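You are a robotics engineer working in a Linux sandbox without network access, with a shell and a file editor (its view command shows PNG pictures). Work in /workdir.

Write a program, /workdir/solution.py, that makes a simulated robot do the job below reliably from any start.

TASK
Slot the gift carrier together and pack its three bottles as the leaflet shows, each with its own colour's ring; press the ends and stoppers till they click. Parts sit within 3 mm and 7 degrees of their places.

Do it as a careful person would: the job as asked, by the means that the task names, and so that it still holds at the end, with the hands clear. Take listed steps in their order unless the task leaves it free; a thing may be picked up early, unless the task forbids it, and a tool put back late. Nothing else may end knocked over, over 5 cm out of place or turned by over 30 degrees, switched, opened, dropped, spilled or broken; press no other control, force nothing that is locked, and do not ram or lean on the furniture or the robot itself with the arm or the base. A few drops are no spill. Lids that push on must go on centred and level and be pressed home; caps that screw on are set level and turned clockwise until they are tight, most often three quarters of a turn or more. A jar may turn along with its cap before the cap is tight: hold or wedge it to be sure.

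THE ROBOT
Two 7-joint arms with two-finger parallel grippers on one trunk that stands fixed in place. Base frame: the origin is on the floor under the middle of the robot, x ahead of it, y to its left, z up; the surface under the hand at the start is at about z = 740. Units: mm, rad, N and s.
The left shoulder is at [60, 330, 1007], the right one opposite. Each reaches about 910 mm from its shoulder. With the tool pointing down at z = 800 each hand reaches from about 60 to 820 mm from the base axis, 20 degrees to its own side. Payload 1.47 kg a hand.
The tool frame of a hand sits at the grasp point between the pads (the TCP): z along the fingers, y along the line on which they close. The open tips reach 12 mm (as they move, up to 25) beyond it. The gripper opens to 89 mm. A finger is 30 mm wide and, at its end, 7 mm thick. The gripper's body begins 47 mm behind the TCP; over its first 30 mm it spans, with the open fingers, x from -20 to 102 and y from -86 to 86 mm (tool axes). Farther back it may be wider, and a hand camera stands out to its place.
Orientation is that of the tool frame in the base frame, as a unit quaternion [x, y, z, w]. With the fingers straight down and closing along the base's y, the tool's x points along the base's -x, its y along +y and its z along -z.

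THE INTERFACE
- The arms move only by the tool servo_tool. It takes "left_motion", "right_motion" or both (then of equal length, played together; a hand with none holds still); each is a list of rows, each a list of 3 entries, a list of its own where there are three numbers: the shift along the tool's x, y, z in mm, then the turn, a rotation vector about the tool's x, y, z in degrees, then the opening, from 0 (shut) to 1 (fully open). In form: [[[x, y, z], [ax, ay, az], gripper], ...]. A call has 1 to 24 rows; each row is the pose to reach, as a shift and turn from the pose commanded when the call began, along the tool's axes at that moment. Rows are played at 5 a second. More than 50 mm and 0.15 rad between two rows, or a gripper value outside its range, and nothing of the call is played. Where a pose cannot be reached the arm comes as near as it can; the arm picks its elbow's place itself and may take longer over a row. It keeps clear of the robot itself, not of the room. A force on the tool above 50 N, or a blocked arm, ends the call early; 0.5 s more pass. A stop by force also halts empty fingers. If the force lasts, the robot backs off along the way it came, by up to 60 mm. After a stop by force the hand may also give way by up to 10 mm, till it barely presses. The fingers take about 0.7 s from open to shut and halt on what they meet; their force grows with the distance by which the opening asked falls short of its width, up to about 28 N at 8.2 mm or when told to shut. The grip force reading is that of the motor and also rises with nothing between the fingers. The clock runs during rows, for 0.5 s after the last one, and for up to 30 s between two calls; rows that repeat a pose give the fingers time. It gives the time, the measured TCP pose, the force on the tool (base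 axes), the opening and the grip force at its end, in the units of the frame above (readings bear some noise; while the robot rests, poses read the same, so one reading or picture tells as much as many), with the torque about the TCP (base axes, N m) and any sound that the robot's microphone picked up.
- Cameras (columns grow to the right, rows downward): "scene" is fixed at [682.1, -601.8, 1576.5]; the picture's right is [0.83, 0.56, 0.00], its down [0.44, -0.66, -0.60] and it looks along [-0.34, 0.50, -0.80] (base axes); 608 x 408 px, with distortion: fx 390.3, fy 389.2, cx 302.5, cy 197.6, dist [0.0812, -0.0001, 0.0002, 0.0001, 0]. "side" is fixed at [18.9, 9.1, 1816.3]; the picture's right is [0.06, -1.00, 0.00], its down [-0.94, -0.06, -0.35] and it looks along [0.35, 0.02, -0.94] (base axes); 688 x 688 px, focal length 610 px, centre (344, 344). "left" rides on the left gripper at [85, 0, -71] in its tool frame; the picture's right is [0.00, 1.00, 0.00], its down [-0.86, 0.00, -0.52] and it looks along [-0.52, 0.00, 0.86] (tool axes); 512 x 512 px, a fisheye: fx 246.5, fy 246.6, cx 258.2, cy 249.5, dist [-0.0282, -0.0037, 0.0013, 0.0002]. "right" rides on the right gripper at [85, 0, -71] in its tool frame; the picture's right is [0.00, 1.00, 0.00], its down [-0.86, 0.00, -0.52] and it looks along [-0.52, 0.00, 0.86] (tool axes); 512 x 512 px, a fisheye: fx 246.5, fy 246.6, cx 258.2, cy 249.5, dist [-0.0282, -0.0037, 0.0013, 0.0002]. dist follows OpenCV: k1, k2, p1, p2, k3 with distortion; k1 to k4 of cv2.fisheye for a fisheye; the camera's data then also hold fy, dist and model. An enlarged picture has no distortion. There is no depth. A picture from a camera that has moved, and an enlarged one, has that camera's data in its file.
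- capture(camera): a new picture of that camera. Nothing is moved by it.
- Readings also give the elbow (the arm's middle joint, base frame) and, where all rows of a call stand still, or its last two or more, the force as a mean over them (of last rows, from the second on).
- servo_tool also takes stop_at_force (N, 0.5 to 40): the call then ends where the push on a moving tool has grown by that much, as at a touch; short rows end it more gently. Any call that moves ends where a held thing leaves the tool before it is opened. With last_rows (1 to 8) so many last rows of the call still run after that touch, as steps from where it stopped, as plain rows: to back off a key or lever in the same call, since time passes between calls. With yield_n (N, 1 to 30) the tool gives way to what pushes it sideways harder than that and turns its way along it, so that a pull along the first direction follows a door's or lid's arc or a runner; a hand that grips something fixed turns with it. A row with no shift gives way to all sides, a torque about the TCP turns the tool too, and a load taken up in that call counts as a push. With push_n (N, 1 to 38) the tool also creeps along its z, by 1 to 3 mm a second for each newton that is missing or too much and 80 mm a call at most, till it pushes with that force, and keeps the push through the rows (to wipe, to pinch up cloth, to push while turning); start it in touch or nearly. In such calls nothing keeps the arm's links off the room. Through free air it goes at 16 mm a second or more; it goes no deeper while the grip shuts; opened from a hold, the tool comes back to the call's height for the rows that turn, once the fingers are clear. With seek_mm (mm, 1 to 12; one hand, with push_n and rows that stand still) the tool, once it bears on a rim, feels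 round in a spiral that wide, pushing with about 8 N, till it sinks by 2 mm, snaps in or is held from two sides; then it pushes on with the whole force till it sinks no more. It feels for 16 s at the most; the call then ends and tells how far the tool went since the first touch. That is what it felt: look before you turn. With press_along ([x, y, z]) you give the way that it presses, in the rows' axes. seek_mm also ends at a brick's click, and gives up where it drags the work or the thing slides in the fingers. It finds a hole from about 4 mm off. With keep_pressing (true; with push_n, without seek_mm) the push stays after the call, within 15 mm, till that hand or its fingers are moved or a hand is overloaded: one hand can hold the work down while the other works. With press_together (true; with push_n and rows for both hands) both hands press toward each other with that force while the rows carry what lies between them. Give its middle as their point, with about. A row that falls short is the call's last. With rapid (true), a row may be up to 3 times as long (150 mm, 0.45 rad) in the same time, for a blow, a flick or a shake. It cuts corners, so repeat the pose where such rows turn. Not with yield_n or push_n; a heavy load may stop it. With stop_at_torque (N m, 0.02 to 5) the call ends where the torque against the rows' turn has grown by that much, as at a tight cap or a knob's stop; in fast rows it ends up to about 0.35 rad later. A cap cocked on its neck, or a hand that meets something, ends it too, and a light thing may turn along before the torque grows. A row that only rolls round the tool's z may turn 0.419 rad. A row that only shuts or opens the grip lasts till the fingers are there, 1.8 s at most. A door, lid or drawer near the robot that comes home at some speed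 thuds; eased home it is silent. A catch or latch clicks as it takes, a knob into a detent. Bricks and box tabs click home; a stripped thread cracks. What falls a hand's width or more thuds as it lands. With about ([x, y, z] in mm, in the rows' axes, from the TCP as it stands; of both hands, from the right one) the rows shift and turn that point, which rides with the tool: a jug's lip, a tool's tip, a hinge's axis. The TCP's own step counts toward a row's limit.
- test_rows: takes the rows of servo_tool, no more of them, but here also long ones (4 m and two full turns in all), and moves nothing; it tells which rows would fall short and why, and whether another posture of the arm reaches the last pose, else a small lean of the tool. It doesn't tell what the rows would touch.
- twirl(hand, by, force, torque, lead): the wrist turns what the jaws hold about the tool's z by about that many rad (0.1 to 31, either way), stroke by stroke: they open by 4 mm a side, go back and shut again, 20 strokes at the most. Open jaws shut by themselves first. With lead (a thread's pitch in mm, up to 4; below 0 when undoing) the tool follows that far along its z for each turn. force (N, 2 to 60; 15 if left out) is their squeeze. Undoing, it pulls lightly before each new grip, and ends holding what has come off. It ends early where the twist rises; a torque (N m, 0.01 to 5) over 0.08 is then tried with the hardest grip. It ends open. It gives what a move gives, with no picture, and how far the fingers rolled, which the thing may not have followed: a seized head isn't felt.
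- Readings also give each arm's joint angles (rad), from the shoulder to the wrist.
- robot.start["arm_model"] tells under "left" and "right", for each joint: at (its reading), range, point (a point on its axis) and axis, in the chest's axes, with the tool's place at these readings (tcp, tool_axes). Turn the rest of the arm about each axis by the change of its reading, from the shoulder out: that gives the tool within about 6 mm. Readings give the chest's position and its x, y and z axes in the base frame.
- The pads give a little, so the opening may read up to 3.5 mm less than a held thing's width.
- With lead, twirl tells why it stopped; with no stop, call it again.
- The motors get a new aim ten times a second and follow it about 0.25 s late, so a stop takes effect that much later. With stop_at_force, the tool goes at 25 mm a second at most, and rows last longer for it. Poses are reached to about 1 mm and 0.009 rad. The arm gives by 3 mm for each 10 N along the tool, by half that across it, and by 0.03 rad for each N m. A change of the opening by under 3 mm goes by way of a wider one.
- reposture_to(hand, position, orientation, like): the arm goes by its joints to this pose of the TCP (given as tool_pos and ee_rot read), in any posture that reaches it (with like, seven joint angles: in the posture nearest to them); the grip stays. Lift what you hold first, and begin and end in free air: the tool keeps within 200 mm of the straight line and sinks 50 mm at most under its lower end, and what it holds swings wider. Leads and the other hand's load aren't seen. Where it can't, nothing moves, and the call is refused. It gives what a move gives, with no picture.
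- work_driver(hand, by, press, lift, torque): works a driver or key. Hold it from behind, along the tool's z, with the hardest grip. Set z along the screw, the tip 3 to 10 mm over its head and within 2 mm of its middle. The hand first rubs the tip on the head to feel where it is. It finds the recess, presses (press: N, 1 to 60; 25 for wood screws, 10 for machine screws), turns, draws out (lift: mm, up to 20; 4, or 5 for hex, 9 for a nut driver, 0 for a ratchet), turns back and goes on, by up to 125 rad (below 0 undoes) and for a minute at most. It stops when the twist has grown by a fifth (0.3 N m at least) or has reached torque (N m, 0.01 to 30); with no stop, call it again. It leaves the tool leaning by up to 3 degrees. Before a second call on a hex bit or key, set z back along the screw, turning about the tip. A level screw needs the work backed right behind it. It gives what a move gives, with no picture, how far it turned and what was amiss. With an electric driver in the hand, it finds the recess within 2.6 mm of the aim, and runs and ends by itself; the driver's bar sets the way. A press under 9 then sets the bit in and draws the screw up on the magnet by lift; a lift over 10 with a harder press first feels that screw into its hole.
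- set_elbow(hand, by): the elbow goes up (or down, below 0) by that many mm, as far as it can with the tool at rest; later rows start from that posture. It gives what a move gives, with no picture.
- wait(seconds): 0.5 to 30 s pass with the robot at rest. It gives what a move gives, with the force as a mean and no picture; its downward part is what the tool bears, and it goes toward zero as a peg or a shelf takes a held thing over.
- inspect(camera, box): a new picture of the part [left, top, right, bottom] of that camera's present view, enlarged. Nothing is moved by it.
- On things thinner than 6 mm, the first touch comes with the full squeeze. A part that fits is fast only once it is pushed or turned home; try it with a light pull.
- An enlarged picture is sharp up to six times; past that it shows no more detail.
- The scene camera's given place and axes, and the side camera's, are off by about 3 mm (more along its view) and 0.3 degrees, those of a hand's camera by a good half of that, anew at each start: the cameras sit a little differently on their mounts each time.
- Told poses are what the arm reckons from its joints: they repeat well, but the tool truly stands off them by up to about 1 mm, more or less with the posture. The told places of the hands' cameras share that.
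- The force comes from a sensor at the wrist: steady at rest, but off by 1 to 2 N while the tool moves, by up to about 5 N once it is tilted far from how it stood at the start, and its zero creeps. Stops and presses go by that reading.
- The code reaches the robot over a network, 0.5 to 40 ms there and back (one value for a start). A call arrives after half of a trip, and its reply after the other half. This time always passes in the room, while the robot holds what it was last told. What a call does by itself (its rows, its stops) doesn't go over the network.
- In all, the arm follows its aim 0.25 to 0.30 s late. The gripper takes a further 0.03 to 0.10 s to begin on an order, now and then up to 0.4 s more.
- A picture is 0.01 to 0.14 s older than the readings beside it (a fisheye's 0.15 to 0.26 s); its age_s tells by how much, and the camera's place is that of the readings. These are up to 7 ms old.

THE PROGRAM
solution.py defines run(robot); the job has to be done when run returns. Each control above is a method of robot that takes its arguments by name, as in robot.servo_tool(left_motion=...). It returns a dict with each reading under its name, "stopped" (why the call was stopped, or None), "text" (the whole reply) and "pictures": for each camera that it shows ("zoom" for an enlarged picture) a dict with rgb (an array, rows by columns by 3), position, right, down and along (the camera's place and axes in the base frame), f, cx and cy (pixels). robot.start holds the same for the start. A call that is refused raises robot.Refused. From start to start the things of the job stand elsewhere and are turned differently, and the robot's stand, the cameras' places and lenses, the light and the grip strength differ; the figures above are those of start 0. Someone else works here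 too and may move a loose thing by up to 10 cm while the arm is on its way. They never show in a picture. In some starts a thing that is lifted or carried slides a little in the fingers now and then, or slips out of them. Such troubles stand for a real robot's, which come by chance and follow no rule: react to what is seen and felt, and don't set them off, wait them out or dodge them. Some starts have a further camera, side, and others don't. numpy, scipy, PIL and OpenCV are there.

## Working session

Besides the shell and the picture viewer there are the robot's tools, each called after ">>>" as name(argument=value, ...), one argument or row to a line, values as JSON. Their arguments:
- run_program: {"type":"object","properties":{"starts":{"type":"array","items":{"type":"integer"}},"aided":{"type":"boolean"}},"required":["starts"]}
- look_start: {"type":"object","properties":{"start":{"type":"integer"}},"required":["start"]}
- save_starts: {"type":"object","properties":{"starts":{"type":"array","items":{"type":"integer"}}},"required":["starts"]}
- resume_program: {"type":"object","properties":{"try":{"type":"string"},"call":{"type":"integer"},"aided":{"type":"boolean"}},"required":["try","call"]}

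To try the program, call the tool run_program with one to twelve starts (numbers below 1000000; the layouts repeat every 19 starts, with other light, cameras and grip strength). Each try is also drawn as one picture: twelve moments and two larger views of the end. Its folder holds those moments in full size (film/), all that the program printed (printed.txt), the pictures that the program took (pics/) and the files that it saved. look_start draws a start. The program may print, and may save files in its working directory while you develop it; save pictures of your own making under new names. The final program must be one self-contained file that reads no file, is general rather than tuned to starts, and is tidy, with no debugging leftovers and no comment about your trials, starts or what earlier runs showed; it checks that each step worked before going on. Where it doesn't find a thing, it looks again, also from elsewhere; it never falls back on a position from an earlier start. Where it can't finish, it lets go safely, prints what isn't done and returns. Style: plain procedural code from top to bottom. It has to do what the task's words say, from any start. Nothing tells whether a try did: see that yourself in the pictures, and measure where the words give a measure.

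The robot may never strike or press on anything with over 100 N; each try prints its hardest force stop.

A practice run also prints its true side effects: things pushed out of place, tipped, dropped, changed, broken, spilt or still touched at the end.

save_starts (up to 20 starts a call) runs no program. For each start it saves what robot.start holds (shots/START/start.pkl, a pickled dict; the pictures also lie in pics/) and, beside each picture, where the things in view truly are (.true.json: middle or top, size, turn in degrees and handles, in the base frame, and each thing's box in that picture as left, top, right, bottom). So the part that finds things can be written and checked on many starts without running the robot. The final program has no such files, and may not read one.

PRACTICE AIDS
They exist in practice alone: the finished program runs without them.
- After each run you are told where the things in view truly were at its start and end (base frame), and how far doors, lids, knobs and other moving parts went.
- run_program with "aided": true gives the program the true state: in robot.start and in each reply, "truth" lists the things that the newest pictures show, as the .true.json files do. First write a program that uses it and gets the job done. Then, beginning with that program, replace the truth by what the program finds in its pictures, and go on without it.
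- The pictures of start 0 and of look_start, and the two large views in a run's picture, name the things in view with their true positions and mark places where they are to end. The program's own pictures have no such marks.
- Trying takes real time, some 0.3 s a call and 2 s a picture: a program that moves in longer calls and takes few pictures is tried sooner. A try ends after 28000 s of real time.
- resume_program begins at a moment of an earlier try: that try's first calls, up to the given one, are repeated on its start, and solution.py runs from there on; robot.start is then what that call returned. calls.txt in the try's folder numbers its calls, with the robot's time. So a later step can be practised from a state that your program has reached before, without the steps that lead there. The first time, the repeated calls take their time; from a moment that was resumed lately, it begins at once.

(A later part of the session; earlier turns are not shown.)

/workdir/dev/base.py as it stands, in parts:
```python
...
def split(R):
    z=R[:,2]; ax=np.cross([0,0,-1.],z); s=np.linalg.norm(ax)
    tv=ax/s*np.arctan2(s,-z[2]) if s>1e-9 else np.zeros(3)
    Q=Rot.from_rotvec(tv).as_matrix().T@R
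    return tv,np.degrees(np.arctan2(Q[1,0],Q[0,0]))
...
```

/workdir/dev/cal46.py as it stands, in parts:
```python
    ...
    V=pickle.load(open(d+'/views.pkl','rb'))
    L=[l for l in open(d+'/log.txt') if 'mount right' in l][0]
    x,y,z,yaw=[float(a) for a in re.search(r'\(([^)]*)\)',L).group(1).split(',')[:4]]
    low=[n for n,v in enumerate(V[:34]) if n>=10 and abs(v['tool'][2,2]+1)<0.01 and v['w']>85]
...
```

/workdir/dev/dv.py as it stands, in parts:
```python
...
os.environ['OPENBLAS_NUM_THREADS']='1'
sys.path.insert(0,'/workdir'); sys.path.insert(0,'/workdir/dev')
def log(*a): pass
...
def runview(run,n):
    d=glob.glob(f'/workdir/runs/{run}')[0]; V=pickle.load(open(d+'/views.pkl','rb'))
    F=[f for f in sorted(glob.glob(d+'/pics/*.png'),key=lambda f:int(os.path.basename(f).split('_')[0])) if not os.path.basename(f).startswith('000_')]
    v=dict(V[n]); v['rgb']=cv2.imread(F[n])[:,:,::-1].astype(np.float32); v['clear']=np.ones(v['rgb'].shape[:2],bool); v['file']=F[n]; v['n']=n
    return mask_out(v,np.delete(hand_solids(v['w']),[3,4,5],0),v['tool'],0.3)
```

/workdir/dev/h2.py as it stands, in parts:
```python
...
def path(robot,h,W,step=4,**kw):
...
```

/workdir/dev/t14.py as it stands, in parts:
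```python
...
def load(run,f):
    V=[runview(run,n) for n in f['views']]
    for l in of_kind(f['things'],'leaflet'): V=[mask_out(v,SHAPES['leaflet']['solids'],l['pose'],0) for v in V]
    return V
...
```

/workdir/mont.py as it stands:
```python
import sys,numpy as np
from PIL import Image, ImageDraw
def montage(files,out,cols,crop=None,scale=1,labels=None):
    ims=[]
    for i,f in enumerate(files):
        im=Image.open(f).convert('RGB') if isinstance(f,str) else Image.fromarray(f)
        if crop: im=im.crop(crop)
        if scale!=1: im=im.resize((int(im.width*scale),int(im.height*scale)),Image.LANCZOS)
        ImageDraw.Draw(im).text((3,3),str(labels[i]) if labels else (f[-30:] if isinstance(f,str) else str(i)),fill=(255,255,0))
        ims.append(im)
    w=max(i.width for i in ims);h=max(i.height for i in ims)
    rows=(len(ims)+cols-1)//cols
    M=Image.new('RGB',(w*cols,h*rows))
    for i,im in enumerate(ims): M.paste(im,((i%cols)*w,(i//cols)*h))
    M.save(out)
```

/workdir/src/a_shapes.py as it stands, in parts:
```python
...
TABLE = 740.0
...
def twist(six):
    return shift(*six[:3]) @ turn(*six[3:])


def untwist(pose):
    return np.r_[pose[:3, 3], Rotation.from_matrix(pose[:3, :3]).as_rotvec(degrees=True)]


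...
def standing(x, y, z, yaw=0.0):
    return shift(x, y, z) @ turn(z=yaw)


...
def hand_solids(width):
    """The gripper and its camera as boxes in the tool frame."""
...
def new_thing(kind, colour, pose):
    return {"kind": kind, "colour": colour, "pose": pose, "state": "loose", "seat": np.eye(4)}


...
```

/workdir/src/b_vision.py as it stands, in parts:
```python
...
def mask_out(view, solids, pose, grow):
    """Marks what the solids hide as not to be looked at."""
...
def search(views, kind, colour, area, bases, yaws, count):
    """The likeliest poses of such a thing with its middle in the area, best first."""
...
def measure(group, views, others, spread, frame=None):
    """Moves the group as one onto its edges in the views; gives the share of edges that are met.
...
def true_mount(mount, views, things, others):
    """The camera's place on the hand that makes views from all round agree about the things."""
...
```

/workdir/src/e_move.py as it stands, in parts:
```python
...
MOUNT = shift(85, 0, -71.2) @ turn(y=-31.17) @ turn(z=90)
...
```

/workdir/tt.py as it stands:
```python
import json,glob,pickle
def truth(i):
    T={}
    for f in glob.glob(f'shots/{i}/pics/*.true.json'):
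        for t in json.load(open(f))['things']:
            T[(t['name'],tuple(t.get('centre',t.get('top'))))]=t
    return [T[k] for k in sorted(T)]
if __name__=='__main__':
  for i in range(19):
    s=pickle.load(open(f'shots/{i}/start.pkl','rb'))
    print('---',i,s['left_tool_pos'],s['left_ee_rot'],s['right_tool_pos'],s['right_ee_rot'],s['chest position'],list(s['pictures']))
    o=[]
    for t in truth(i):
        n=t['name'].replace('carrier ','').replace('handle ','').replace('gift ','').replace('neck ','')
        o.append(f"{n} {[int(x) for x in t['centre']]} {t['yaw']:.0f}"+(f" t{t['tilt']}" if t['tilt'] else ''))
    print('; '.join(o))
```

View /workdir/v/b.png

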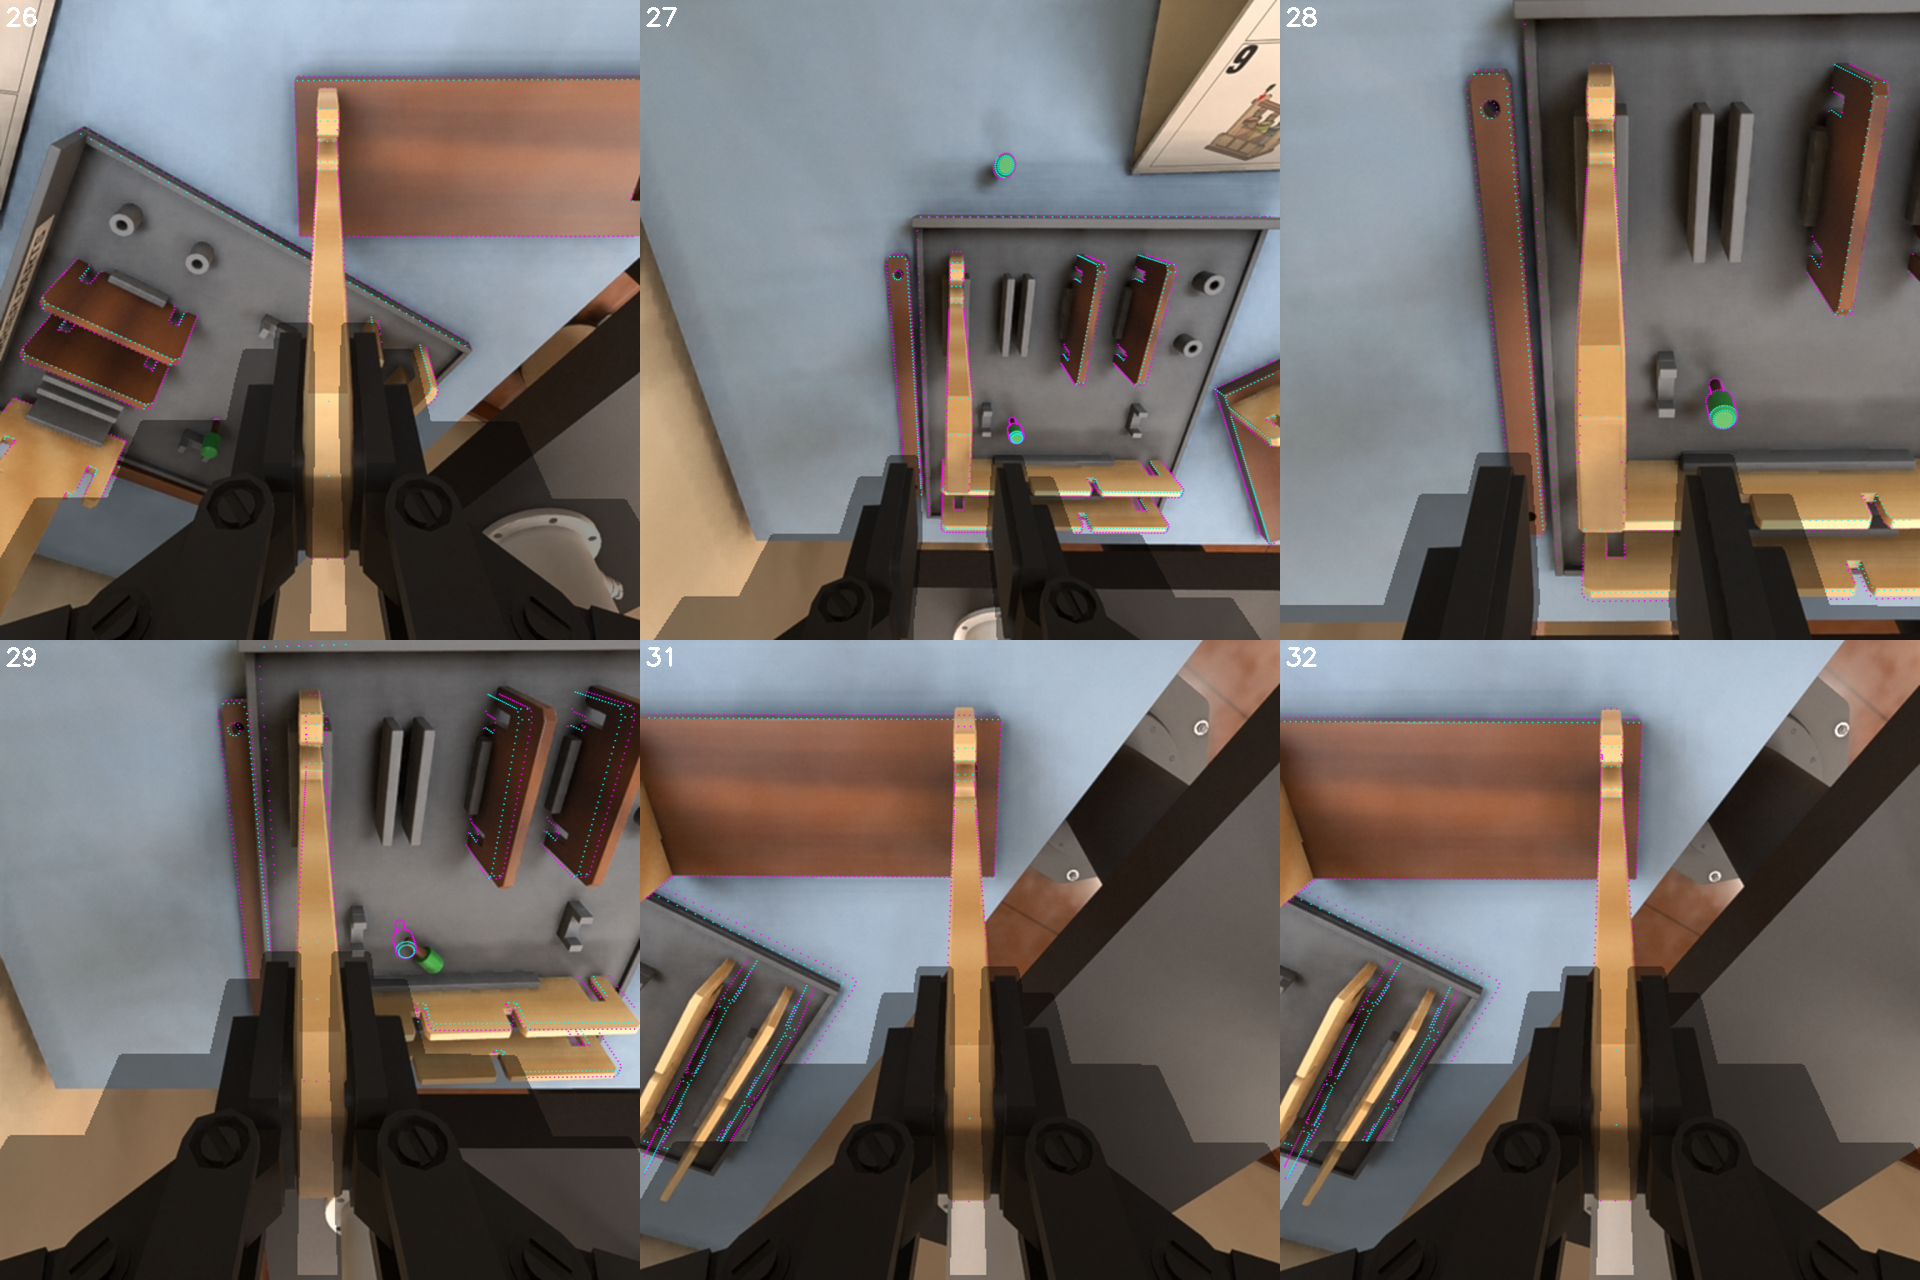

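```bash
cd /workdir && python3 - <<'EOF'
import glob,re,collections,numpy as np
D=collections.defaultdict(list)
def F(l): return np.array([float(x) for x in re.search(r'F \[([^\]]*)\]',l).group(1).split()])
for f in sorted(glob.glob('runs/0[2-4]*/log.txt')):
    L=open(f).read().split('\n'); kind=None
    for i,l in enumerate(L):
        m=re.match(r'STEP \w+ (\w+)',l) or re.match(r'ASIDE (\w+)',l)
        if m: kind=m.group(1)
        if 'n7 force=20' in l and kind and ' F [' in L[i-1]:
            D[kind].append((F(l)[2]-F(L[i-1])[2],F(l)[2],F(L[i-1]),f.split('/')[1],i))
for k,v in D.items():
    a=np.array([x[0] for x in v]); b=np.array([x[1] for x in v])
    print(k,len(a),'dFz pct',np.percentile(a,[0,1,5,50,95,100]).round(1),'Fz',np.percentile(b,[0,1,5,50,95,100]).round(1),[(round(x[0],1),round(x[1],1),x[2].tolist(),x[3]) for x in sorted(v,key=lambda x:x[1])[:4]])
EOF
grep -n "def plan_step" -A22 src/d_plan.py; grep -n "def holds_for" -A32 src/d_plan.py; grep -n "def room_maps" -A26 src/d_plan.py
```

```text
end 284 dFz pct [-5.7 -3.2 -1.7 -1.  -0.6 -0.3] Fz [-4.9 -3.  -1.3 -0.8 -0.3  0. ] [(np.float64(-5.7), np.float64(-4.9), [0.1, 0.3, 0.8], '046_start203'), (np.float64(-3.7), np.float64(-3.3), [-0.9, -0.2, 0.4], '038_start145'), (np.float64(-3.0), np.float64(-3.2), [-0.7, -0.4, -0.2], '038_start145'), (np.float64(-2.8), np.float64(-3.0), [0.5, -0.6, -0.2], '038_start145')]
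side 269 dFz pct [-5.9 -3.3 -1.3 -0.6 -0.2  0.3] Fz [-1.7 -1.3 -1.1 -0.5 -0.1  0.5] [(np.float64(-0.7), np.float64(-1.7), [0.2, -0.3, -1.0], '040_start23'), (np.float64(-0.7), np.float64(-1.3), [0.5, 0.9, -0.6], '040_start13'), (np.float64(-3.1), np.float64(-1.3), [-0.4, -0.9, 1.8], '040_start23'), (np.float64(-0.3), np.float64(-1.3), [-0.2, -0.1, -1.0], '040_start23')]
divider 276 dFz pct [-6.7 -3.3 -1.9 -0.4  0.   0.4] Fz [-1.4 -1.1 -0.7 -0.3  0.2  0.7] [(np.float64(-0.9), np.float64(-1.4), [0.4, 1.3, -0.5], '040_start13'), (np.float64(-0.5), np.float64(-1.2), [0.4, 0.2, -0.7], '042_start163'), (np.float64(0.0), np.float64(-1.1), [0.9, 0.9, -1.1], '040_start13'), (np.float64(-2.3), np.float64(-1.1), [1.0, 1.1, 1.2], '040_start13')]
bottle 330 dFz pct [-4.5 -3.5 -2.4 -1.9 -1.5  0.2] Fz [-3.5 -2.7 -2.5 -1.8 -1.2  0.4] [(np.float64(-2.1), np.float64(-3.5), [0.7, 1.1, -1.4], '030_start47'), (np.float64(-3.7), np.float64(-2.9), [0.2, 0.0, 0.8], '030_start105'), (np.float64(-1.8), np.float64(-2.8), [0.9, 0.4, -1.0], '033_start127'), (np.float64(-2.3), np.float64(-2.7), [-0.1, -0.7, -0.4], '024_start5')]
ring 289 dFz pct [-0.9 -0.7 -0.6 -0.2  0.2  0.5] Fz [-1.1 -1.  -0.8 -0.2  0.5  2.4] [(np.float64(-0.4), np.float64(-1.1), [0.2, 0.5, -0.7], '026_start38'), (np.float64(-0.3), np.float64(-1.1), [-0.2, -0.8, -0.8], '038_start154'), (np.float64(-0.3), np.float64(-1.0), [0.5, 0.6, -0.7], '025_start47'), (np.float64(-0.7), np.float64(-1.0), [0.1, -0.1, -0.3], '028_start49')]
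stopper 269 dFz pct [-2.3 -1.7 -0.6 -0.2  0.2  0.8] Fz [-1.1 -1.  -0.7 -0.1  0.6  0.9] [(np.float64(-0.3), np.float64(-1.1), [-0.6, -0.2, -0.8], '039_start121'), (np.float64(-0.1), np.float64(-1.0), [0.5, 0.6, -0.9], '025_start46'), (np.float64(-0.3), np.float64(-1.0), [0.6, 0.3, -0.7], '028_start46'), (np.float64(-0.3), np.float64(-1.0), [0.5, 0.5, -0.7], '030_start46')]
bar 190 dFz pct [-5.2 -3.  -1.3 -0.5 -0.1  0.3] Fz [-2.4 -1.4 -1.2 -0.4  0.3  0.7] [(np.float64(-2.6), np.float64(-2.4), [-0.3, -0.2, 0.2], '038_start145'), (np.float64(-0.9), np.float64(-1.5), [0.3, -0.3, -0.6], '028_start46'), (np.float64(-0.3), np.float64(-1.4), [0.9, -0.1, -1.1], '025_start46'), (np.float64(-0.6), np.float64(-1.3), [1.1, 0.0, -0.7], '025_start46')]
peg 224 dFz pct [-1.2 -1.  -0.7 -0.2  0.1  0.4] Fz [-1.2 -1.1 -0.8 -0.1  0.8  1.5] [(np.float64(-0.6), np.float64(-1.2), [-0.7, 0.2, -0.6], '039_start121'), (np.float64(-0.1), np.float64(-1.1), [-0.3, 0.3, -1.0], '042_start170'), (np.float64(-0.1), np.float64(-1.1), [-0.1, 0.2, -1.0], '042_start170'), (np.float64(-0.7), np.float64(-1.1), [-0.6, -0.4, -0.4], '046_start196')]
left 6 dFz pct [-0.8 -0.8 -0.8 -0.4 -0.3 -0.2] Fz [-1.  -1.  -1.  -0.8 -0.7 -0.7] [(np.float64(-0.4), np.float64(-1.0), [0.5, -0.1, -0.6], '029_start49'), (np.float64(-0.6), np.float64(-0.8), [-0.4, -0.2, -0.2], '029_start49'), (np.float64(-0.8), np.float64(-0.8), [-0.4, 0.4, 0.0], '029_start53'), (np.float64(-0.2), np.float64(-0.8), [-0.2, 0.1, -0.6], '029_start53')]
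489:def plan_step(cell, kind, colour, seat):
490-    """The best plan for a step, and the loose thing that it takes."""
491-    place = place_on_carrier(cell["things"], kind, seat)
492-    loose = [thing for thing in of_kind(cell["things"], kind, colour) if thing["state"] == "loose"]
493-    plans = [(plan_move(cell, thing, place), thing) for thing in loose]
494-    return min(plans, key=lambda option: option[0]["cost"] if option[0] else np.inf, default=(None, None))
495-
496-
497-def rehearse(cell):
498-    """Goes through the rest of the job in thought. Yields each step that has no plan: its world, thing and place."""
499-    world = dict(cell, things=[dict(thing, real=thing) for thing in cell["things"]])
500-    for kind, colour, seat in cell["steps"]:
501-        plan, thing = plan_step(world, kind, colour, seat)
502-        place = place_on_carrier(world["things"], kind, seat)
503-        if thing and not plan:
504-            yield world, thing, place
505-        if thing:
506-            thing.update(pose=place["pose"], state="set")
191:def holds_for(kind, lying=False, alongs=None, showing=False):
192-    if lying:
193-        width, turns, grips = FALLEN_GRIPS[kind][0], [0], sorted(lying_grips(kind, showing), key=lambda grip: grip[1])
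194-    else:
195-        (width, heights, usual), turns = GRIPS[kind], range(0, 360, 15 if kind in ROUND else 180)
196-        grips = [(grip_pose(kind, height, along, tilt), 3 * (height - heights[0]) + TILTS[tilt] + abs(along) / 100)
197-                 for height, tilt, along in product(heights, TILTS, alongs or usual)]
198-    return [{"kind": kind, "width": width, "grip": grip, "turns": turns, "cost": cost} for grip, cost in grips]
199-
200-
201-def loaded_points(hold):
202-    return np.concatenate([hand_points(hold["width"])[::3], carry(inverse(hold["grip"]), LOADS[hold["kind"]])])
203-
204-
205-def rise_cost(maps, hand, tool, points):
206-    spare = arm_joints(hand, at_height(tool, max(tool[2, 3] + 40, height_needed(maps, hand, tool, points))))[2]
207-    return 15 / spare if spare > 8 else np.inf
208-
209-
210-def cheapest(options):
211-    return min(options, key=lambda option: option[0], default=(np.inf, None))
212-
213-
214-def best_pick(maps, hand, thing, hold):
215-    width, options = hold["width"], []
216-    load = hand_points(width) if thing["state"] == "shown" else loaded_points(hold)
217-    for angle in hold["turns"]:
218-        tool = thing["pose"] @ turn(z=angle) @ hold["grip"]
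219-        for gap, extra in ((16.0, 0.0), (8.0, 1.5)):
220-            cost = station_cost(maps, hand, tool, hand_points(width + gap, width)) + extra
221-            if cost < np.inf:
222-                options.append((cost + rise_cost(maps, hand, tool, load), {"turn": angle, "opening": width + gap}))
223-    return cheapest(options)
17:def room_maps(cell, without=()):
18-    heights = np.full(MAP_SIZE, cell["unseen"], np.float32)
19-    for thing in cell["things"]:
20-        if thing["state"] != "held" and not any(thing is other for other in without):
21-            points = carry(thing["pose"], SKINS[thing["kind"]])
22-            np.maximum.at(heights, map_cells(points), points[:, 2].astype(np.float32))
23-    back, left = map_cells(cell["table"][[1, 3]])
24-    heights[back:], heights[:, left:] = 3000, 3000
25-    for shoulder in SHOULDER.values():
26-        cv2.circle(heights, [int(index) for index in map_cells(shoulder)[::-1]], int(95 / GRID), 1150, -1)
27-    maps = [heights]
28-    for level in range(12):
29-        grown = cv2.dilate(maps[-1], cv2.getStructuringElement((cv2.MORPH_RECT, cv2.MORPH_CROSS)[level % 2], (3, 3)))
30-        maps.append(grown + np.float32(GRID / 4) * (grown > TRAY_FLOOR + 2))
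31-    return np.array(maps)
32-
33-
34-def clearance(maps, points):
35-    rows, columns = map_cells(points)
36-    return GRID * ((points[:, 2] > maps[:, rows, columns]).all(1).sum() - 1)
37-
38-
39-@lru_cache(None)
40-def hand_points(*widths):
41-    solids = [hand_solids(width) for width in widths]
42-    points = np.concatenate([surface_points(solids[0][:6], 9.0)]
43-                            + [surface_points(each[[6, 7, 11, 12]], 4.0) for each in solids]
```

```bash
cd /workdir && cat > dev/cal47.py <<'EOF'
import sys; sys.path.insert(0,'/workdir/dev')
from dv import *
def told(*a): return ''
for run in sys.argv[1:]:
  try:
    d=glob.glob(f'/workdir/runs/{run}')[0]
    V=pickle.load(open(d+'/views.pkl','rb'))
    L=[l for l in open(d+'/log.txt') if 'mount right' in l][0]
    x,y,z,yaw=[float(a) for a in re.search(r'\(([^)]*)\)',L).group(1).split(',')[:4]]
    low=[n for n,v in enumerate(V[:34]) if n>=10 and abs(v['tool'][2,2]+1)<0.01 and v['w']>85]
    others=[t for t in [v for v in V if 'things' in v][0]['things'] if t['kind']!='floor']
    floor=new_thing('floor','dark',standing(x,y,740,yaw))
    for hand in ('right','left'):
        N=[n for n in low if V[n]['hand']==hand][:6]
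        views=[runview(run,n) for n in N]
        views=[mask_out(dict(v,pose=v['tool']@MOUNT,clear=np.ones(v['rgb'].shape[:2],bool)),np.delete(hand_solids(v['w']),[3,4,5],0),v['tool'],2.5) for v in views]
        single=[];P=[]
        for v in views:
            s=dict(floor); m=measure([s],[v],others,(4,4,0.5,0.1,0.1,1.5)); single.append(m); P.append(untwist(inverse(floor['pose'])@s['pose']))
        P=np.array(P)
        out=[]
        for mode in (0,1):
            seen=dict(floor,base=TABLE)
            if mode==0: measure([seen],views,others,(4,4,0.5,0.1,0.1,1.5))
            else: seen['pose']=floor['pose']@twist(P.mean(0))
            mount=true_mount(MOUNT,views,[seen],others)
            after=[measure([dict(seen)],[dict(v,pose=v['tool']@mount)],others,[0.3]*3+[0.05]*3) for v in views]
            out.append(f'{min(after):.2f} {untwist(inverse(MOUNT)@mount)}')
        print(run,hand[0],f'single {min(single):.2f} off {np.abs(P-P.mean(0))[:,:2].max():.1f}',*out,flush=True)
  except Exception as e: print(run,'ERR',repr(e))
EOF
ls runs | grep "^04[0-3]_" | tr '\n' ' '
(python3 dev/cal47.py $(ls runs | grep 046_ ) > /tmp/c1.txt 2>&1 &) ; python3 dev/cal47.py $(ls runs | grep "^042_") ; sleep 8; cat /tmp/c1.txt; python3 - <<'EOF'
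import glob,re,numpy as np
R=[]
for f in sorted(glob.glob('runs/0[2-4]*/log.txt')):
    for l in open(f):
        m=re.search(r'mount (\w+) \[([^\]]*)\]',l)
        if m:
            a=np.array([float(x) for x in m.group(2).split()]); R.append((np.abs(a[3:]).max(),f.split('/')[1],m.group(1),a))
print(len(R)); [print(r) for r in sorted(R,key=lambda r:-r[0])[:10]]
EOF
```

```text
040_start1 040_start11 040_start13 040_start19 040_start2 040_start23 040_start25 040_start3 040_start7 041_start1 041_start11 041_start19 041_start2 041_start23 041_start25 041_start3 041_start7 042_start156 042_start157 042_start158 042_start159 042_start160 042_start161 042_start162 042_start163 042_start164 042_start165 042_start169 042_start170 043_start114 043_start147 043_start152 043_start156 043_start158 043_start159 043_start161 043_start164 043_start165 042_start156 r single 0.90 off 1.5 0.90 [ 0.78 -0.11  1.76 -0.07 -0.05 -0.05] 0.90 [ 0.77 -0.11  1.76 -0.07 -0.05 -0.05]
042_start156 l single 0.93 off 0.4 0.93 [ 0.56  0.42 -0.35  0.03 -0.05 -0.03] 0.93 [ 0.56  0.43 -0.35  0.03 -0.05 -0.03]
042_start157 r single 0.94 off 1.6 0.95 [ 0.4  -0.32 -1.38  0.11 -0.    0.03] 0.95 [ 0.42 -0.3  -1.37  0.11 -0.01  0.03]
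042_start157 l single 0.85 off 2.5 0.88 [ 1.08 -1.95 -2.21 -0.18 -0.06 -0.04] 0.87 [ 1.07 -1.95 -2.2  -0.18 -0.06 -0.04]
042_start158 r single 0.88 off 2.8 0.82 [ 0.31  1.39  1.29  0.01 -0.18 -0.13] 0.83 [ 0.31  1.39  1.29  0.01 -0.18 -0.13]
042_start158 l single 0.88 off 3.1 0.88 [ 2.03  0.2  -0.13  0.1   0.03 -0.03] 0.88 [ 2.02  0.18 -0.14  0.1   0.03 -0.03]
042_start159 r single 0.84 off 1.7 0.85 [ 1.3   1.62 -0.97  0.01  0.   -0.03] 0.85 [ 1.3   1.62 -0.97  0.01  0.   -0.03]
042_start159 l single 0.94 off 2.7 0.94 [-1.22 -1.87 -0.75 -0.04  0.02  0.01] 0.94 [-1.22 -1.87 -0.75 -0.04  0.02  0.01]
042_start160 r single 0.85 off 3.3 0.87 [-0.68 -0.22  3.04 -0.24  0.14  0.08] 0.87 [-0.69 -0.24  3.03 -0.24  0.14  0.09]
042_start160 l single 0.79 off 2.1 0.79 [ 2.08 -1.49 -1.9  -0.22 -0.19 -0.15] 0.79 [ 2.07 -1.5  -1.9  -0.22 -0.19 -0.15]
042_start161 r single 0.77 off 2.5 0.78 [-2.4   0.12  2.14  0.04 -0.    0.04] 0.78 [-2.4   0.12  2.14  0.04 -0.    0.04]
042_start161 l single 0.81 off 2.9 0.80 [ 1.46  0.63  0.73 -0.1   0.09  0.06] 0.80 [ 1.46  0.62  0.74 -0.11  0.09  0.06]
042_start162 r single 0.52 off 2.7 0.75 [0.41 0.44 4.25 0.14 0.09 0.05] 0.75 [0.4  0.44 4.25 0.14 0.09 0.05]
042_start162 l single 0.77 off 1.7 0.77 [ 1.2  -0.14 -1.29  0.    0.01  0.01] 0.77 [ 1.2  -0.15 -1.29  0.    0.01  0.01]
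042_start163 r single 0.83 off 0.8 0.85 [-0.06  0.41  0.71  0.01  0.01  0.02] 0.85 [-0.05  0.41  0.71  0.01  0.01  0.02]
042_start163 l single 0.93 off 1.3 0.93 [ 0.38 -0.43 -0.47  0.08 -0.12 -0.07] 0.93 [ 0.38 -0.43 -0.47  0.08 -0.12 -0.07]
042_start164 r single 0.74 off 1.3 0.75 [ 0.36 -1.08  0.64  0.04 -0.17 -0.09] 0.75 [ 0.36 -1.08  0.64  0.04 -0.17 -0.09]
042_start164 l single 0.79 off 1.0 0.81 [ 0.49 -1.02  2.9   0.03 -0.    0.02] 0.81 [ 0.49 -1.02  2.9   0.03 -0.    0.02]
042_start165 r single 0.81 off 1.8 0.86 [-0.16  0.46  3.03  0.06 -0.11 -0.06] 0.86 [-0.16  0.47  3.03  0.06 -0.11 -0.06]
042_start165 l single 0.91 off 1.7 0.92 [ 0.89  0.42  1.63  0.06 -0.01 -0.07] 0.91 [ 0.89  0.43  1.62  0.06 -0.01 -0.07]
042_start169 r single 0.76 off 2.0 0.76 [-0.33 -0.41 -2.    0.09 -0.08 -0.03] 0.77 [-0.32 -0.4  -2.    0.09 -0.08 -0.03]
042_start169 l single 0.73 off 2.5 0.85 [ 0.19 -1.08  3.4   0.39 -0.09 -0.08] 0.85 [ 0.19 -1.08  3.4   0.39 -0.09 -0.08]
042_start170 r single 0.88 off 1.0 0.86 [-0.53 -0.28  1.81 -0.02  0.01  0.05] 0.86 [-0.53 -0.28  1.81 -0.02  0.01  0.05]
042_start170 l single 0.85 off 2.2 0.86 [ 1.39 -1.64 -0.38 -0.06 -0.26 -0.16] 0.86 [ 1.39 -1.65 -0.38 -0.06 -0.26 -0.16]
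046_start181 r single 0.71 off 3.0 0.77 [ 0.41  0.43  3.48 -0.09  0.   -0.04] 0.76 [ 0.41  0.43  3.48 -0.09  0.   -0.04]
046_start181 l single 0.76 off 2.2 0.75 [-0.34  2.05  0.31  0.09  0.03 -0.01] 0.75 [-0.35  2.04  0.31  0.09  0.03 -0.01]
046_start189 r single 0.85 off 0.8 0.84 [ 0.21 -1.52  2.57 -0.08 -0.01 -0.02] 0.84 [ 0.21 -1.52  2.57 -0.08 -0.01 -0.02]
046_start189 l single 0.90 off 3.5 0.93 [-2.09  0.65  3.2  -0.06 -0.04 -0.02] 0.93 [-2.08  0.64  3.2  -0.06 -0.05 -0.02]
046_start195 r single 0.92 off 1.3 0.92 [ 0.9  -0.71  1.15  0.12 -0.07 -0.06] 0.92 [ 0.9  -0.71  1.15  0.12 -0.07 -0.06]
046_start195 l single 0.89 off 2.1 0.86 [-0.95 -0.46  1.03 -0.21 -0.05  0.  ] 0.86 [-0.95 -0.45  1.03 -0.21 -0.05  0.  ]
046_start196 r single 0.86 off 2.0 0.50 [ 0.05 -0.29 -0.26  0.23 -0.04 -0.06] 0.51 [ 0.05 -0.29 -0.26  0.23 -0.04 -0.06]
046_start196 l single 0.83 off 3.7 0.84 [-0.39 -0.72 -3.99  0.18 -0.1  -0.08] 0.84 [-0.4  -0.73 -3.99  0.18 -0.1  -0.08]
046_start197 r single 0.93 off 2.5 0.93 [-2.18 -0.06  0.97 -0.01 -0.04  0.01] 0.93 [-2.18 -0.06  0.98 -0.01 -0.04  0.01]
046_start197 l single 0.96 off 2.0 0.96 [ 0.03  0.96 -0.32 -0.16 -0.13 -0.07] 0.96 [ 0.03  0.96 -0.32 -0.16 -0.13 -0.07]
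046_start198 r single 0.82 off 2.1 0.84 [-1.83  0.7  -1.72  0.06 -0.02  0.05] 0.85 [-1.83  0.69 -1.72  0.06 -0.02  0.05]
046_start198 l single 0.76 off 2.8 0.78 [ 2.25  0.   -2.84 -0.19  0.1   0.01] 0.78 [ 2.25  0.01 -2.84 -0.19  0.1   0.01]
046_start199 r single 0.76 off 1.6 0.78 [-0.42 -1.77  1.69  0.06 -0.03 -0.01] 0.78 [-0.42 -1.77  1.68  0.06 -0.03 -0.01]
046_start199 l single 0.79 off 1.1 0.83 [-0.    1.33 -1.8  -0.1  -0.04 -0.03] 0.83 [-0.    1.33 -1.8  -0.1  -0.04 -0.03]
046_start200 r single 0.03 off 11.0 0.01 [-7.39  3.59  3.06  0.84  0.98  0.7 ] 0.02 [-5.44  1.73  1.87  0.87  0.99  0.68]
046_start200 l single 0.03 off 7.6 0.03 [-0.94 -0.21  2.07  0.09 -0.03 -0.  ] 0.02 [ 2.25 -1.18  0.24  0.01 -0.03 -0.06]
046_start201 r single 0.90 off 0.8 0.91 [-1.2  -1.18  1.82 -0.03  0.12  0.1 ] 0.91 [-1.2  -1.18  1.82 -0.03  0.12  0.1 ]
046_start201 l single 0.89 off 3.0 0.89 [ 1.32 -0.19 -0.22  0.03  0.22  0.08] 0.89 [ 1.32 -0.19 -0.22  0.03  0.22  0.08]
046_start202 r single 0.91 off 0.7 0.91 [-0.17 -0.88 -0.41 -0.14 -0.06 -0.01] 0.91 [-0.17 -0.89 -0.41 -0.14 -0.06 -0.01]
046_start202 l single 0.81 off 0.9 0.81 [ 0.32  0.   -0.48 -0.02 -0.15 -0.08] 0.80 [ 0.32  0.   -0.47 -0.02 -0.15 -0.08]
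046_start203 r single 0.86 off 3.5 0.86 [-0.2  -1.88 -2.9   0.06  0.1   0.1 ] 0.86 [-0.2  -1.88 -2.9   0.06  0.1   0.1 ]
046_start203 l single 0.88 off 2.1 0.86 [-1.02 -0.35  1.22  0.   -0.11 -0.08] 0.86 [-1.01 -0.35  1.22  0.   -0.11 -0.08]
046_start204 r single 0.91 off 5.6 0.19 [-1.61  3.56  0.02  0.64 -0.02  0.05] 0.29 [-1.13  3.94  0.33  0.79 -0.14 -0.04]
046_start204 l single 0.84 off 2.8 0.84 [-0.87 -1.69 -2.35  0.03  0.13  0.12] 0.84 [-0.87 -1.69 -2.35  0.03  0.13  0.12]
290
(np.float64(0.98), '046_start200', 'right', array([-6.91,  2.15,  2.21,  0.85,  0.98,  0.7 ]))
(np.float64(0.65), '046_start204', 'right', array([-1.61,  3.57,  0.03,  0.65, -0.02,  0.05]))
(np.float64(0.46), '041_start7', 'right', array([ 2.41,  0.87, -0.24,  0.46, -0.2 , -0.19]))
(np.float64(0.39), '040_start3', 'left', array([ 0.26, -0.2 , -0.38, -0.39,  0.05,  0.04]))
(np.float64(0.39), '042_start169', 'left', array([ 0.19, -1.08,  3.4 ,  0.39, -0.09, -0.08]))
(np.float64(0.33), '040_start11', 'left', array([-0.15, -0.12, -2.85, -0.27, -0.33, -0.2 ]))
(np.float64(0.32), '028_start41', 'left', array([ 2.15,  0.51, -0.9 , -0.32, -0.22, -0.14]))
(np.float64(0.32), '041_start11', 'left', array([-0.14, -0.1 , -2.66, -0.27, -0.32, -0.16]))
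(np.float64(0.29), '022_start3', 'right', array([ 1.15, -1.99,  2.72,  0.2 , -0.29, -0.28]))
(np.float64(0.29), '032_start100', 'left', array([ 0.21, -1.46,  0.02,  0.12,  0.29,  0.1 ]))
```

```bash
cd /workdir && python3 - <<'EOF'
import glob,re,collections,numpy as np
D=collections.defaultdict(list)
def F(l): return np.array([float(x) for x in re.search(r'F \[([^\]]*)\]',l).group(1).split()])
for f in sorted(glob.glob('runs/0[2-4]*/log.txt')):
    L=open(f).read().split('\n'); kind=None
    for i,l in enumerate(L):
        m=re.match(r'STEP \w+ (\w+)',l) or re.match(r'ASIDE (\w+)',l)
        if m: kind=m.group(1)
        if 'n7 force=20' in l and kind and ' F [' in L[i-1]:
            j=i-1
            while 'force=7' not in L[j] and j>i-8: j-=1
            j-=1
            while ' F [' not in L[j]: j-=1
            D[kind].append((F(l)[2]-F(L[j])[2],f.split('/')[1],i))
for k,v in D.items():
    a=np.array([x[0] for x in v])
    print(k,len(a),'dFz pct',np.percentile(a,[0,1,5,50,95,100]).round(1),[(round(float(x[0]),1),x[1],x[2]) for x in sorted(v)[:5]])
EOF
grep -n "^def search" -A32 src/b_vision.py | head -50; grep -n "def lying_plate" -A6 src/*.py;  grep -n "def fallen(" -A4 src/*.py; grep -n "def slab" -A22 src/a_shapes.py
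```

```text
end 284 dFz pct [-5.2 -3.2 -1.2 -0.8 -0.4 -0.2] [(-5.2, '046_start203', 93), (-3.9, '038_start145', 228), (-3.5, '038_start145', 302), (-3.1, '038_start145', 328), (-2.9, '038_start145', 275)]
side 269 dFz pct [-1.7 -1.1 -0.9 -0.5 -0.1  0.2] [(-1.7, '038_start150', 136), (-1.2, '041_start19', 135), (-1.2, '040_start19', 163), (-1.1, '033_start120', 113), (-1.0, '026_start38', 127)]
divider 276 dFz pct [-0.9 -0.7 -0.7 -0.3  0.1  0.5] [(-0.9, '033_start120', 191), (-0.8, '026_start45', 274), (-0.8, '040_start13', 263), (-0.7, '025_start38', 174), (-0.7, '030_start45', 241)]
bottle 330 dFz pct [-2.7 -2.4 -2.2 -1.9 -1.5  0.1] [(-2.7, '025_start2', 436), (-2.6, '024_start5', 237), (-2.5, '028_start53', 265), (-2.4, '030_start105', 237), (-2.4, '033_start126', 271)]
ring 289 dFz pct [-0.9 -0.7 -0.5 -0.1  0.2  0.6] [(-0.9, '033_start115', 345), (-0.7, '046_start189', 320), (-0.7, '026_start54', 262), (-0.7, '028_start49', 355), (-0.7, '036_start116', 294)]
stopper 269 dFz pct [-0.7 -0.7 -0.5 -0.1  0.2  0.6] [(-0.7, '026_start44', 361), (-0.7, '024_start2', 378), (-0.7, '024_start5', 352), (-0.7, '026_start55', 352), (-0.7, '038_start147', 362)]
bar 190 dFz pct [-2.2 -1.  -0.8 -0.4  0.   0.5] [(-2.2, '038_start145', 197), (-1.2, '026_start44', 406), (-1.0, '025_start46', 425), (-1.0, '030_start45', 67), (-1.0, '039_start114', 62)]
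peg 224 dFz pct [-1.  -0.8 -0.5 -0.1  0.2  0.4] [(-1.0, '030_start53', 555), (-0.9, '032_start100', 268), (-0.8, '042_start165', 572), (-0.7, '039_start121', 680), (-0.6, '028_start41', 501)]
left 6 dFz pct [-0.9 -0.9 -0.8 -0.5 -0.2 -0.1] [(-0.9, '029_start53', 226), (-0.6, '029_start53', 176), (-0.5, '029_start49', 108), (-0.5, '029_start49', 187), (-0.5, '029_start53', 111)]
133:def search(views, kind, colour, area, bases, yaws, count):
134-    """The likeliest poses of such a thing with its middle in the area, best first."""
135-    sections = SECTIONS[kind]
136-    pad = section_stencil(max(sections, key=lambda section: section[1]), 0).shape[1] // 2
137-    wide = np.array(area) + pad * GRID * np.array([-1, 1, -1, 1])
138-    layers = [[plane_maps(views, wide, base + section[0], section[4] or colour)[0] for section in sections]
139-              for base in bases]
140-    rows, columns = layers[0][0].shape[1:]
141-    size = fft.next_fast_len(rows, True), fft.next_fast_len(columns, True)
142-    layers = fft.rfft2(np.array(layers), size)
143-    best, chosen = np.full((rows - 2 * pad, columns - 2 * pad), -9.0), np.zeros((rows - 2 * pad, columns - 2 * pad, 2))
144-    for yaw in yaws:
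145-        stencils = [section_stencil(section, yaw) for section in sections]
146-        stencils = [np.pad(stencil, [(0, 0)] + [(pad - stencil.shape[1] // 2, 0)] * 2) for stencil in stencils]
147-        spectra = np.conj([fft.rfft2(stencil, size) for stencil in stencils])
148-        for base, layer in zip(bases, layers):
149-            scores = fft.irfft2((layer * spectra).sum((0, 1)), size)[:best.shape[0], :best.shape[1]] / len(sections)
150-            chosen[scores > best] = base, yaw
151-            best = np.maximum(best, scores)
152-    peaks = np.argwhere(best >= cv2.dilate(best, np.ones((9, 9))))
153-    peaks = peaks[np.argsort(-best[tuple(peaks.T)])[:count]]
154-    return [(best[i, j], standing(area[0] + i * GRID, area[2] + j * GRID, *chosen[i, j])) for i, j in peaks]
155-
156-
157-def colour_evidence(view, colour, area, things):
158-    """1 where the view shows the colour over the table, -1 where it shows another, else 0."""
159-    for thing in things:
160-        view = mask_out(view, SHAPES[thing["kind"]]["solids"], thing["pose"], 0.5)
161-    pixels = np.indices(view["clear"].shape)[::-1].transpose(1, 2, 0)
162-    rays = np.dstack([(pixels - view["centre"]) / view["focal"], np.ones(pixels.shape[:2])]) @ view["pose"][:3, :3].T
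163-    ground = view["pose"][:2, 3] + rays[..., :2] / rays[..., 2:] * (TABLE - view["pose"][2, 3])
164-    over_table = ((ground > area[0::2]) & (ground < area[1::2])).all(2)
165-    evidence = (likeness(view, view["rgb"], colour) * (1 + over_table) - 1) * view["clear"]
--
175:def search_any_way(views, cloud, colour, area, things):
176-    """Places and turns at which a cloud of points best fills what the views show of the colour, best first."""
177-    rng, evidences = np.random.default_rng(0), [colour_evidence(view, colour, area, things) for view in views]
178-    cloud = cloud[rng.permutation(len(cloud))[:90]]
179-    spots = np.concatenate([plane_points(area, TABLE + height, 8.0) for height in (5, 20, 35, 55, 80, 110)])
180-    seeds = cv2.blur(sum(values for values, _ in evidence_at(views, evidences, spots)), (2, 2)).ravel()
181-    places = spots.reshape(-1, 3)[np.argsort(-seeds)[rng.integers(0, 300, 3000)]]
182-    turns, scores = Rotation.random(len(places), 0).as_matrix(), np.full(len(places), -np.inf)
183-    for size in np.geomspace(1, 0.05, 200):
184-        steps = rng.normal(size=(len(places), 6)) * size * rng.uniform(0.2, 1.5, (len(places), 1))
185-        moved, turned = places + 14 * steps[:, :3], turns @ Rotation.from_rotvec(0.5 * steps[:, 3:]).as_matrix()
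186-        filled = np.zeros(len(places))
187-        for values, pixels in evidence_at(views, evidences, moved[:, None] + cloud @ turned.transpose(0, 2, 1)):
188-            u, v = (pixels - pixels.mean(1, keepdims=True)).T
189-            filled += (values.mean(1) - 0.2) * np.sqrt(np.abs(u.var(0) * v.var(0) - (u * v).mean(0) ** 2))
190-        better = filled > scores
src/d_plan.py:174:def lying_plate(thing):
src/d_plan.py-175-    return fallen(thing) and thing["kind"] in MOVING_SPOTS
src/d_plan.py-176-
src/d_plan.py-177-
src/d_plan.py-178-def lying_grips(kind, showing):
src/d_plan.py-179-    """Grips across a fallen thing, with their costs. For just moving a plate, the hand may lean against it."""
src/d_plan.py-180-    width, heading, heights, spots = FALLEN_GRIPS[kind]
src/a_shapes.py:236:def fallen(thing):
src/a_shapes.py-237-    return thing["pose"][2, 2] < 0.8
src/a_shapes.py-238-
src/a_shapes.py-239-
src/a_shapes.py-240-def face_down(thing):
127:def slab(outlines, height, solids, gap=3.0):
128-    edges = prism_edges(outlines, 0.0, height, gap)
129-    return {"edges": edges, "solids": np.array(solids), "barrels": [],
130-            "patches": edges[edges[:, 2] == height, :3] * [0.97, 0.6, 1]}
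131-
132-
133-def lathe(profile, solids, gap):
134-    """A round thing; the profile lists radius, height, and 1 where the next stretch has the own colour."""
135-    rows, barrels, patches = [], [], []
136-    slopes = unit(np.diff(np.array(profile, float)[:, :2], axis=0))
137-    for i in range(1, len(profile) - 1):
138-        radius, height, own = profile[i]
139-        count = max(16, round(2 * np.pi * radius / gap))
140-        for angle in np.arange(count) * 2 * np.pi / count:
141-            out = np.array([np.cos(angle), np.sin(angle), 0.0])
142-            normals = [slope[1] * out - slope[0] * UP for slope in slopes[i - 1:i + 1]]
143-            rows.append(np.r_[radius * out + height * UP, np.cross(UP, out), normals[0], normals[1],
144-                              own * profile[i - 1][2]])
145-            if own:
146-                patches.append((radius + profile[i + 1][0]) / 2 * out + (height + profile[i + 1][1]) / 2 * UP)
147-        if profile[i + 1][0] == radius and profile[i + 1][1] > height:
148-            barrels += [(radius, z, own) for z in spaced(height, profile[i + 1][1], gap)[1:-1]]
149-    return {"edges": np.array(rows), "solids": np.array(solids), "barrels": barrels, "patches": np.array(patches)}
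```

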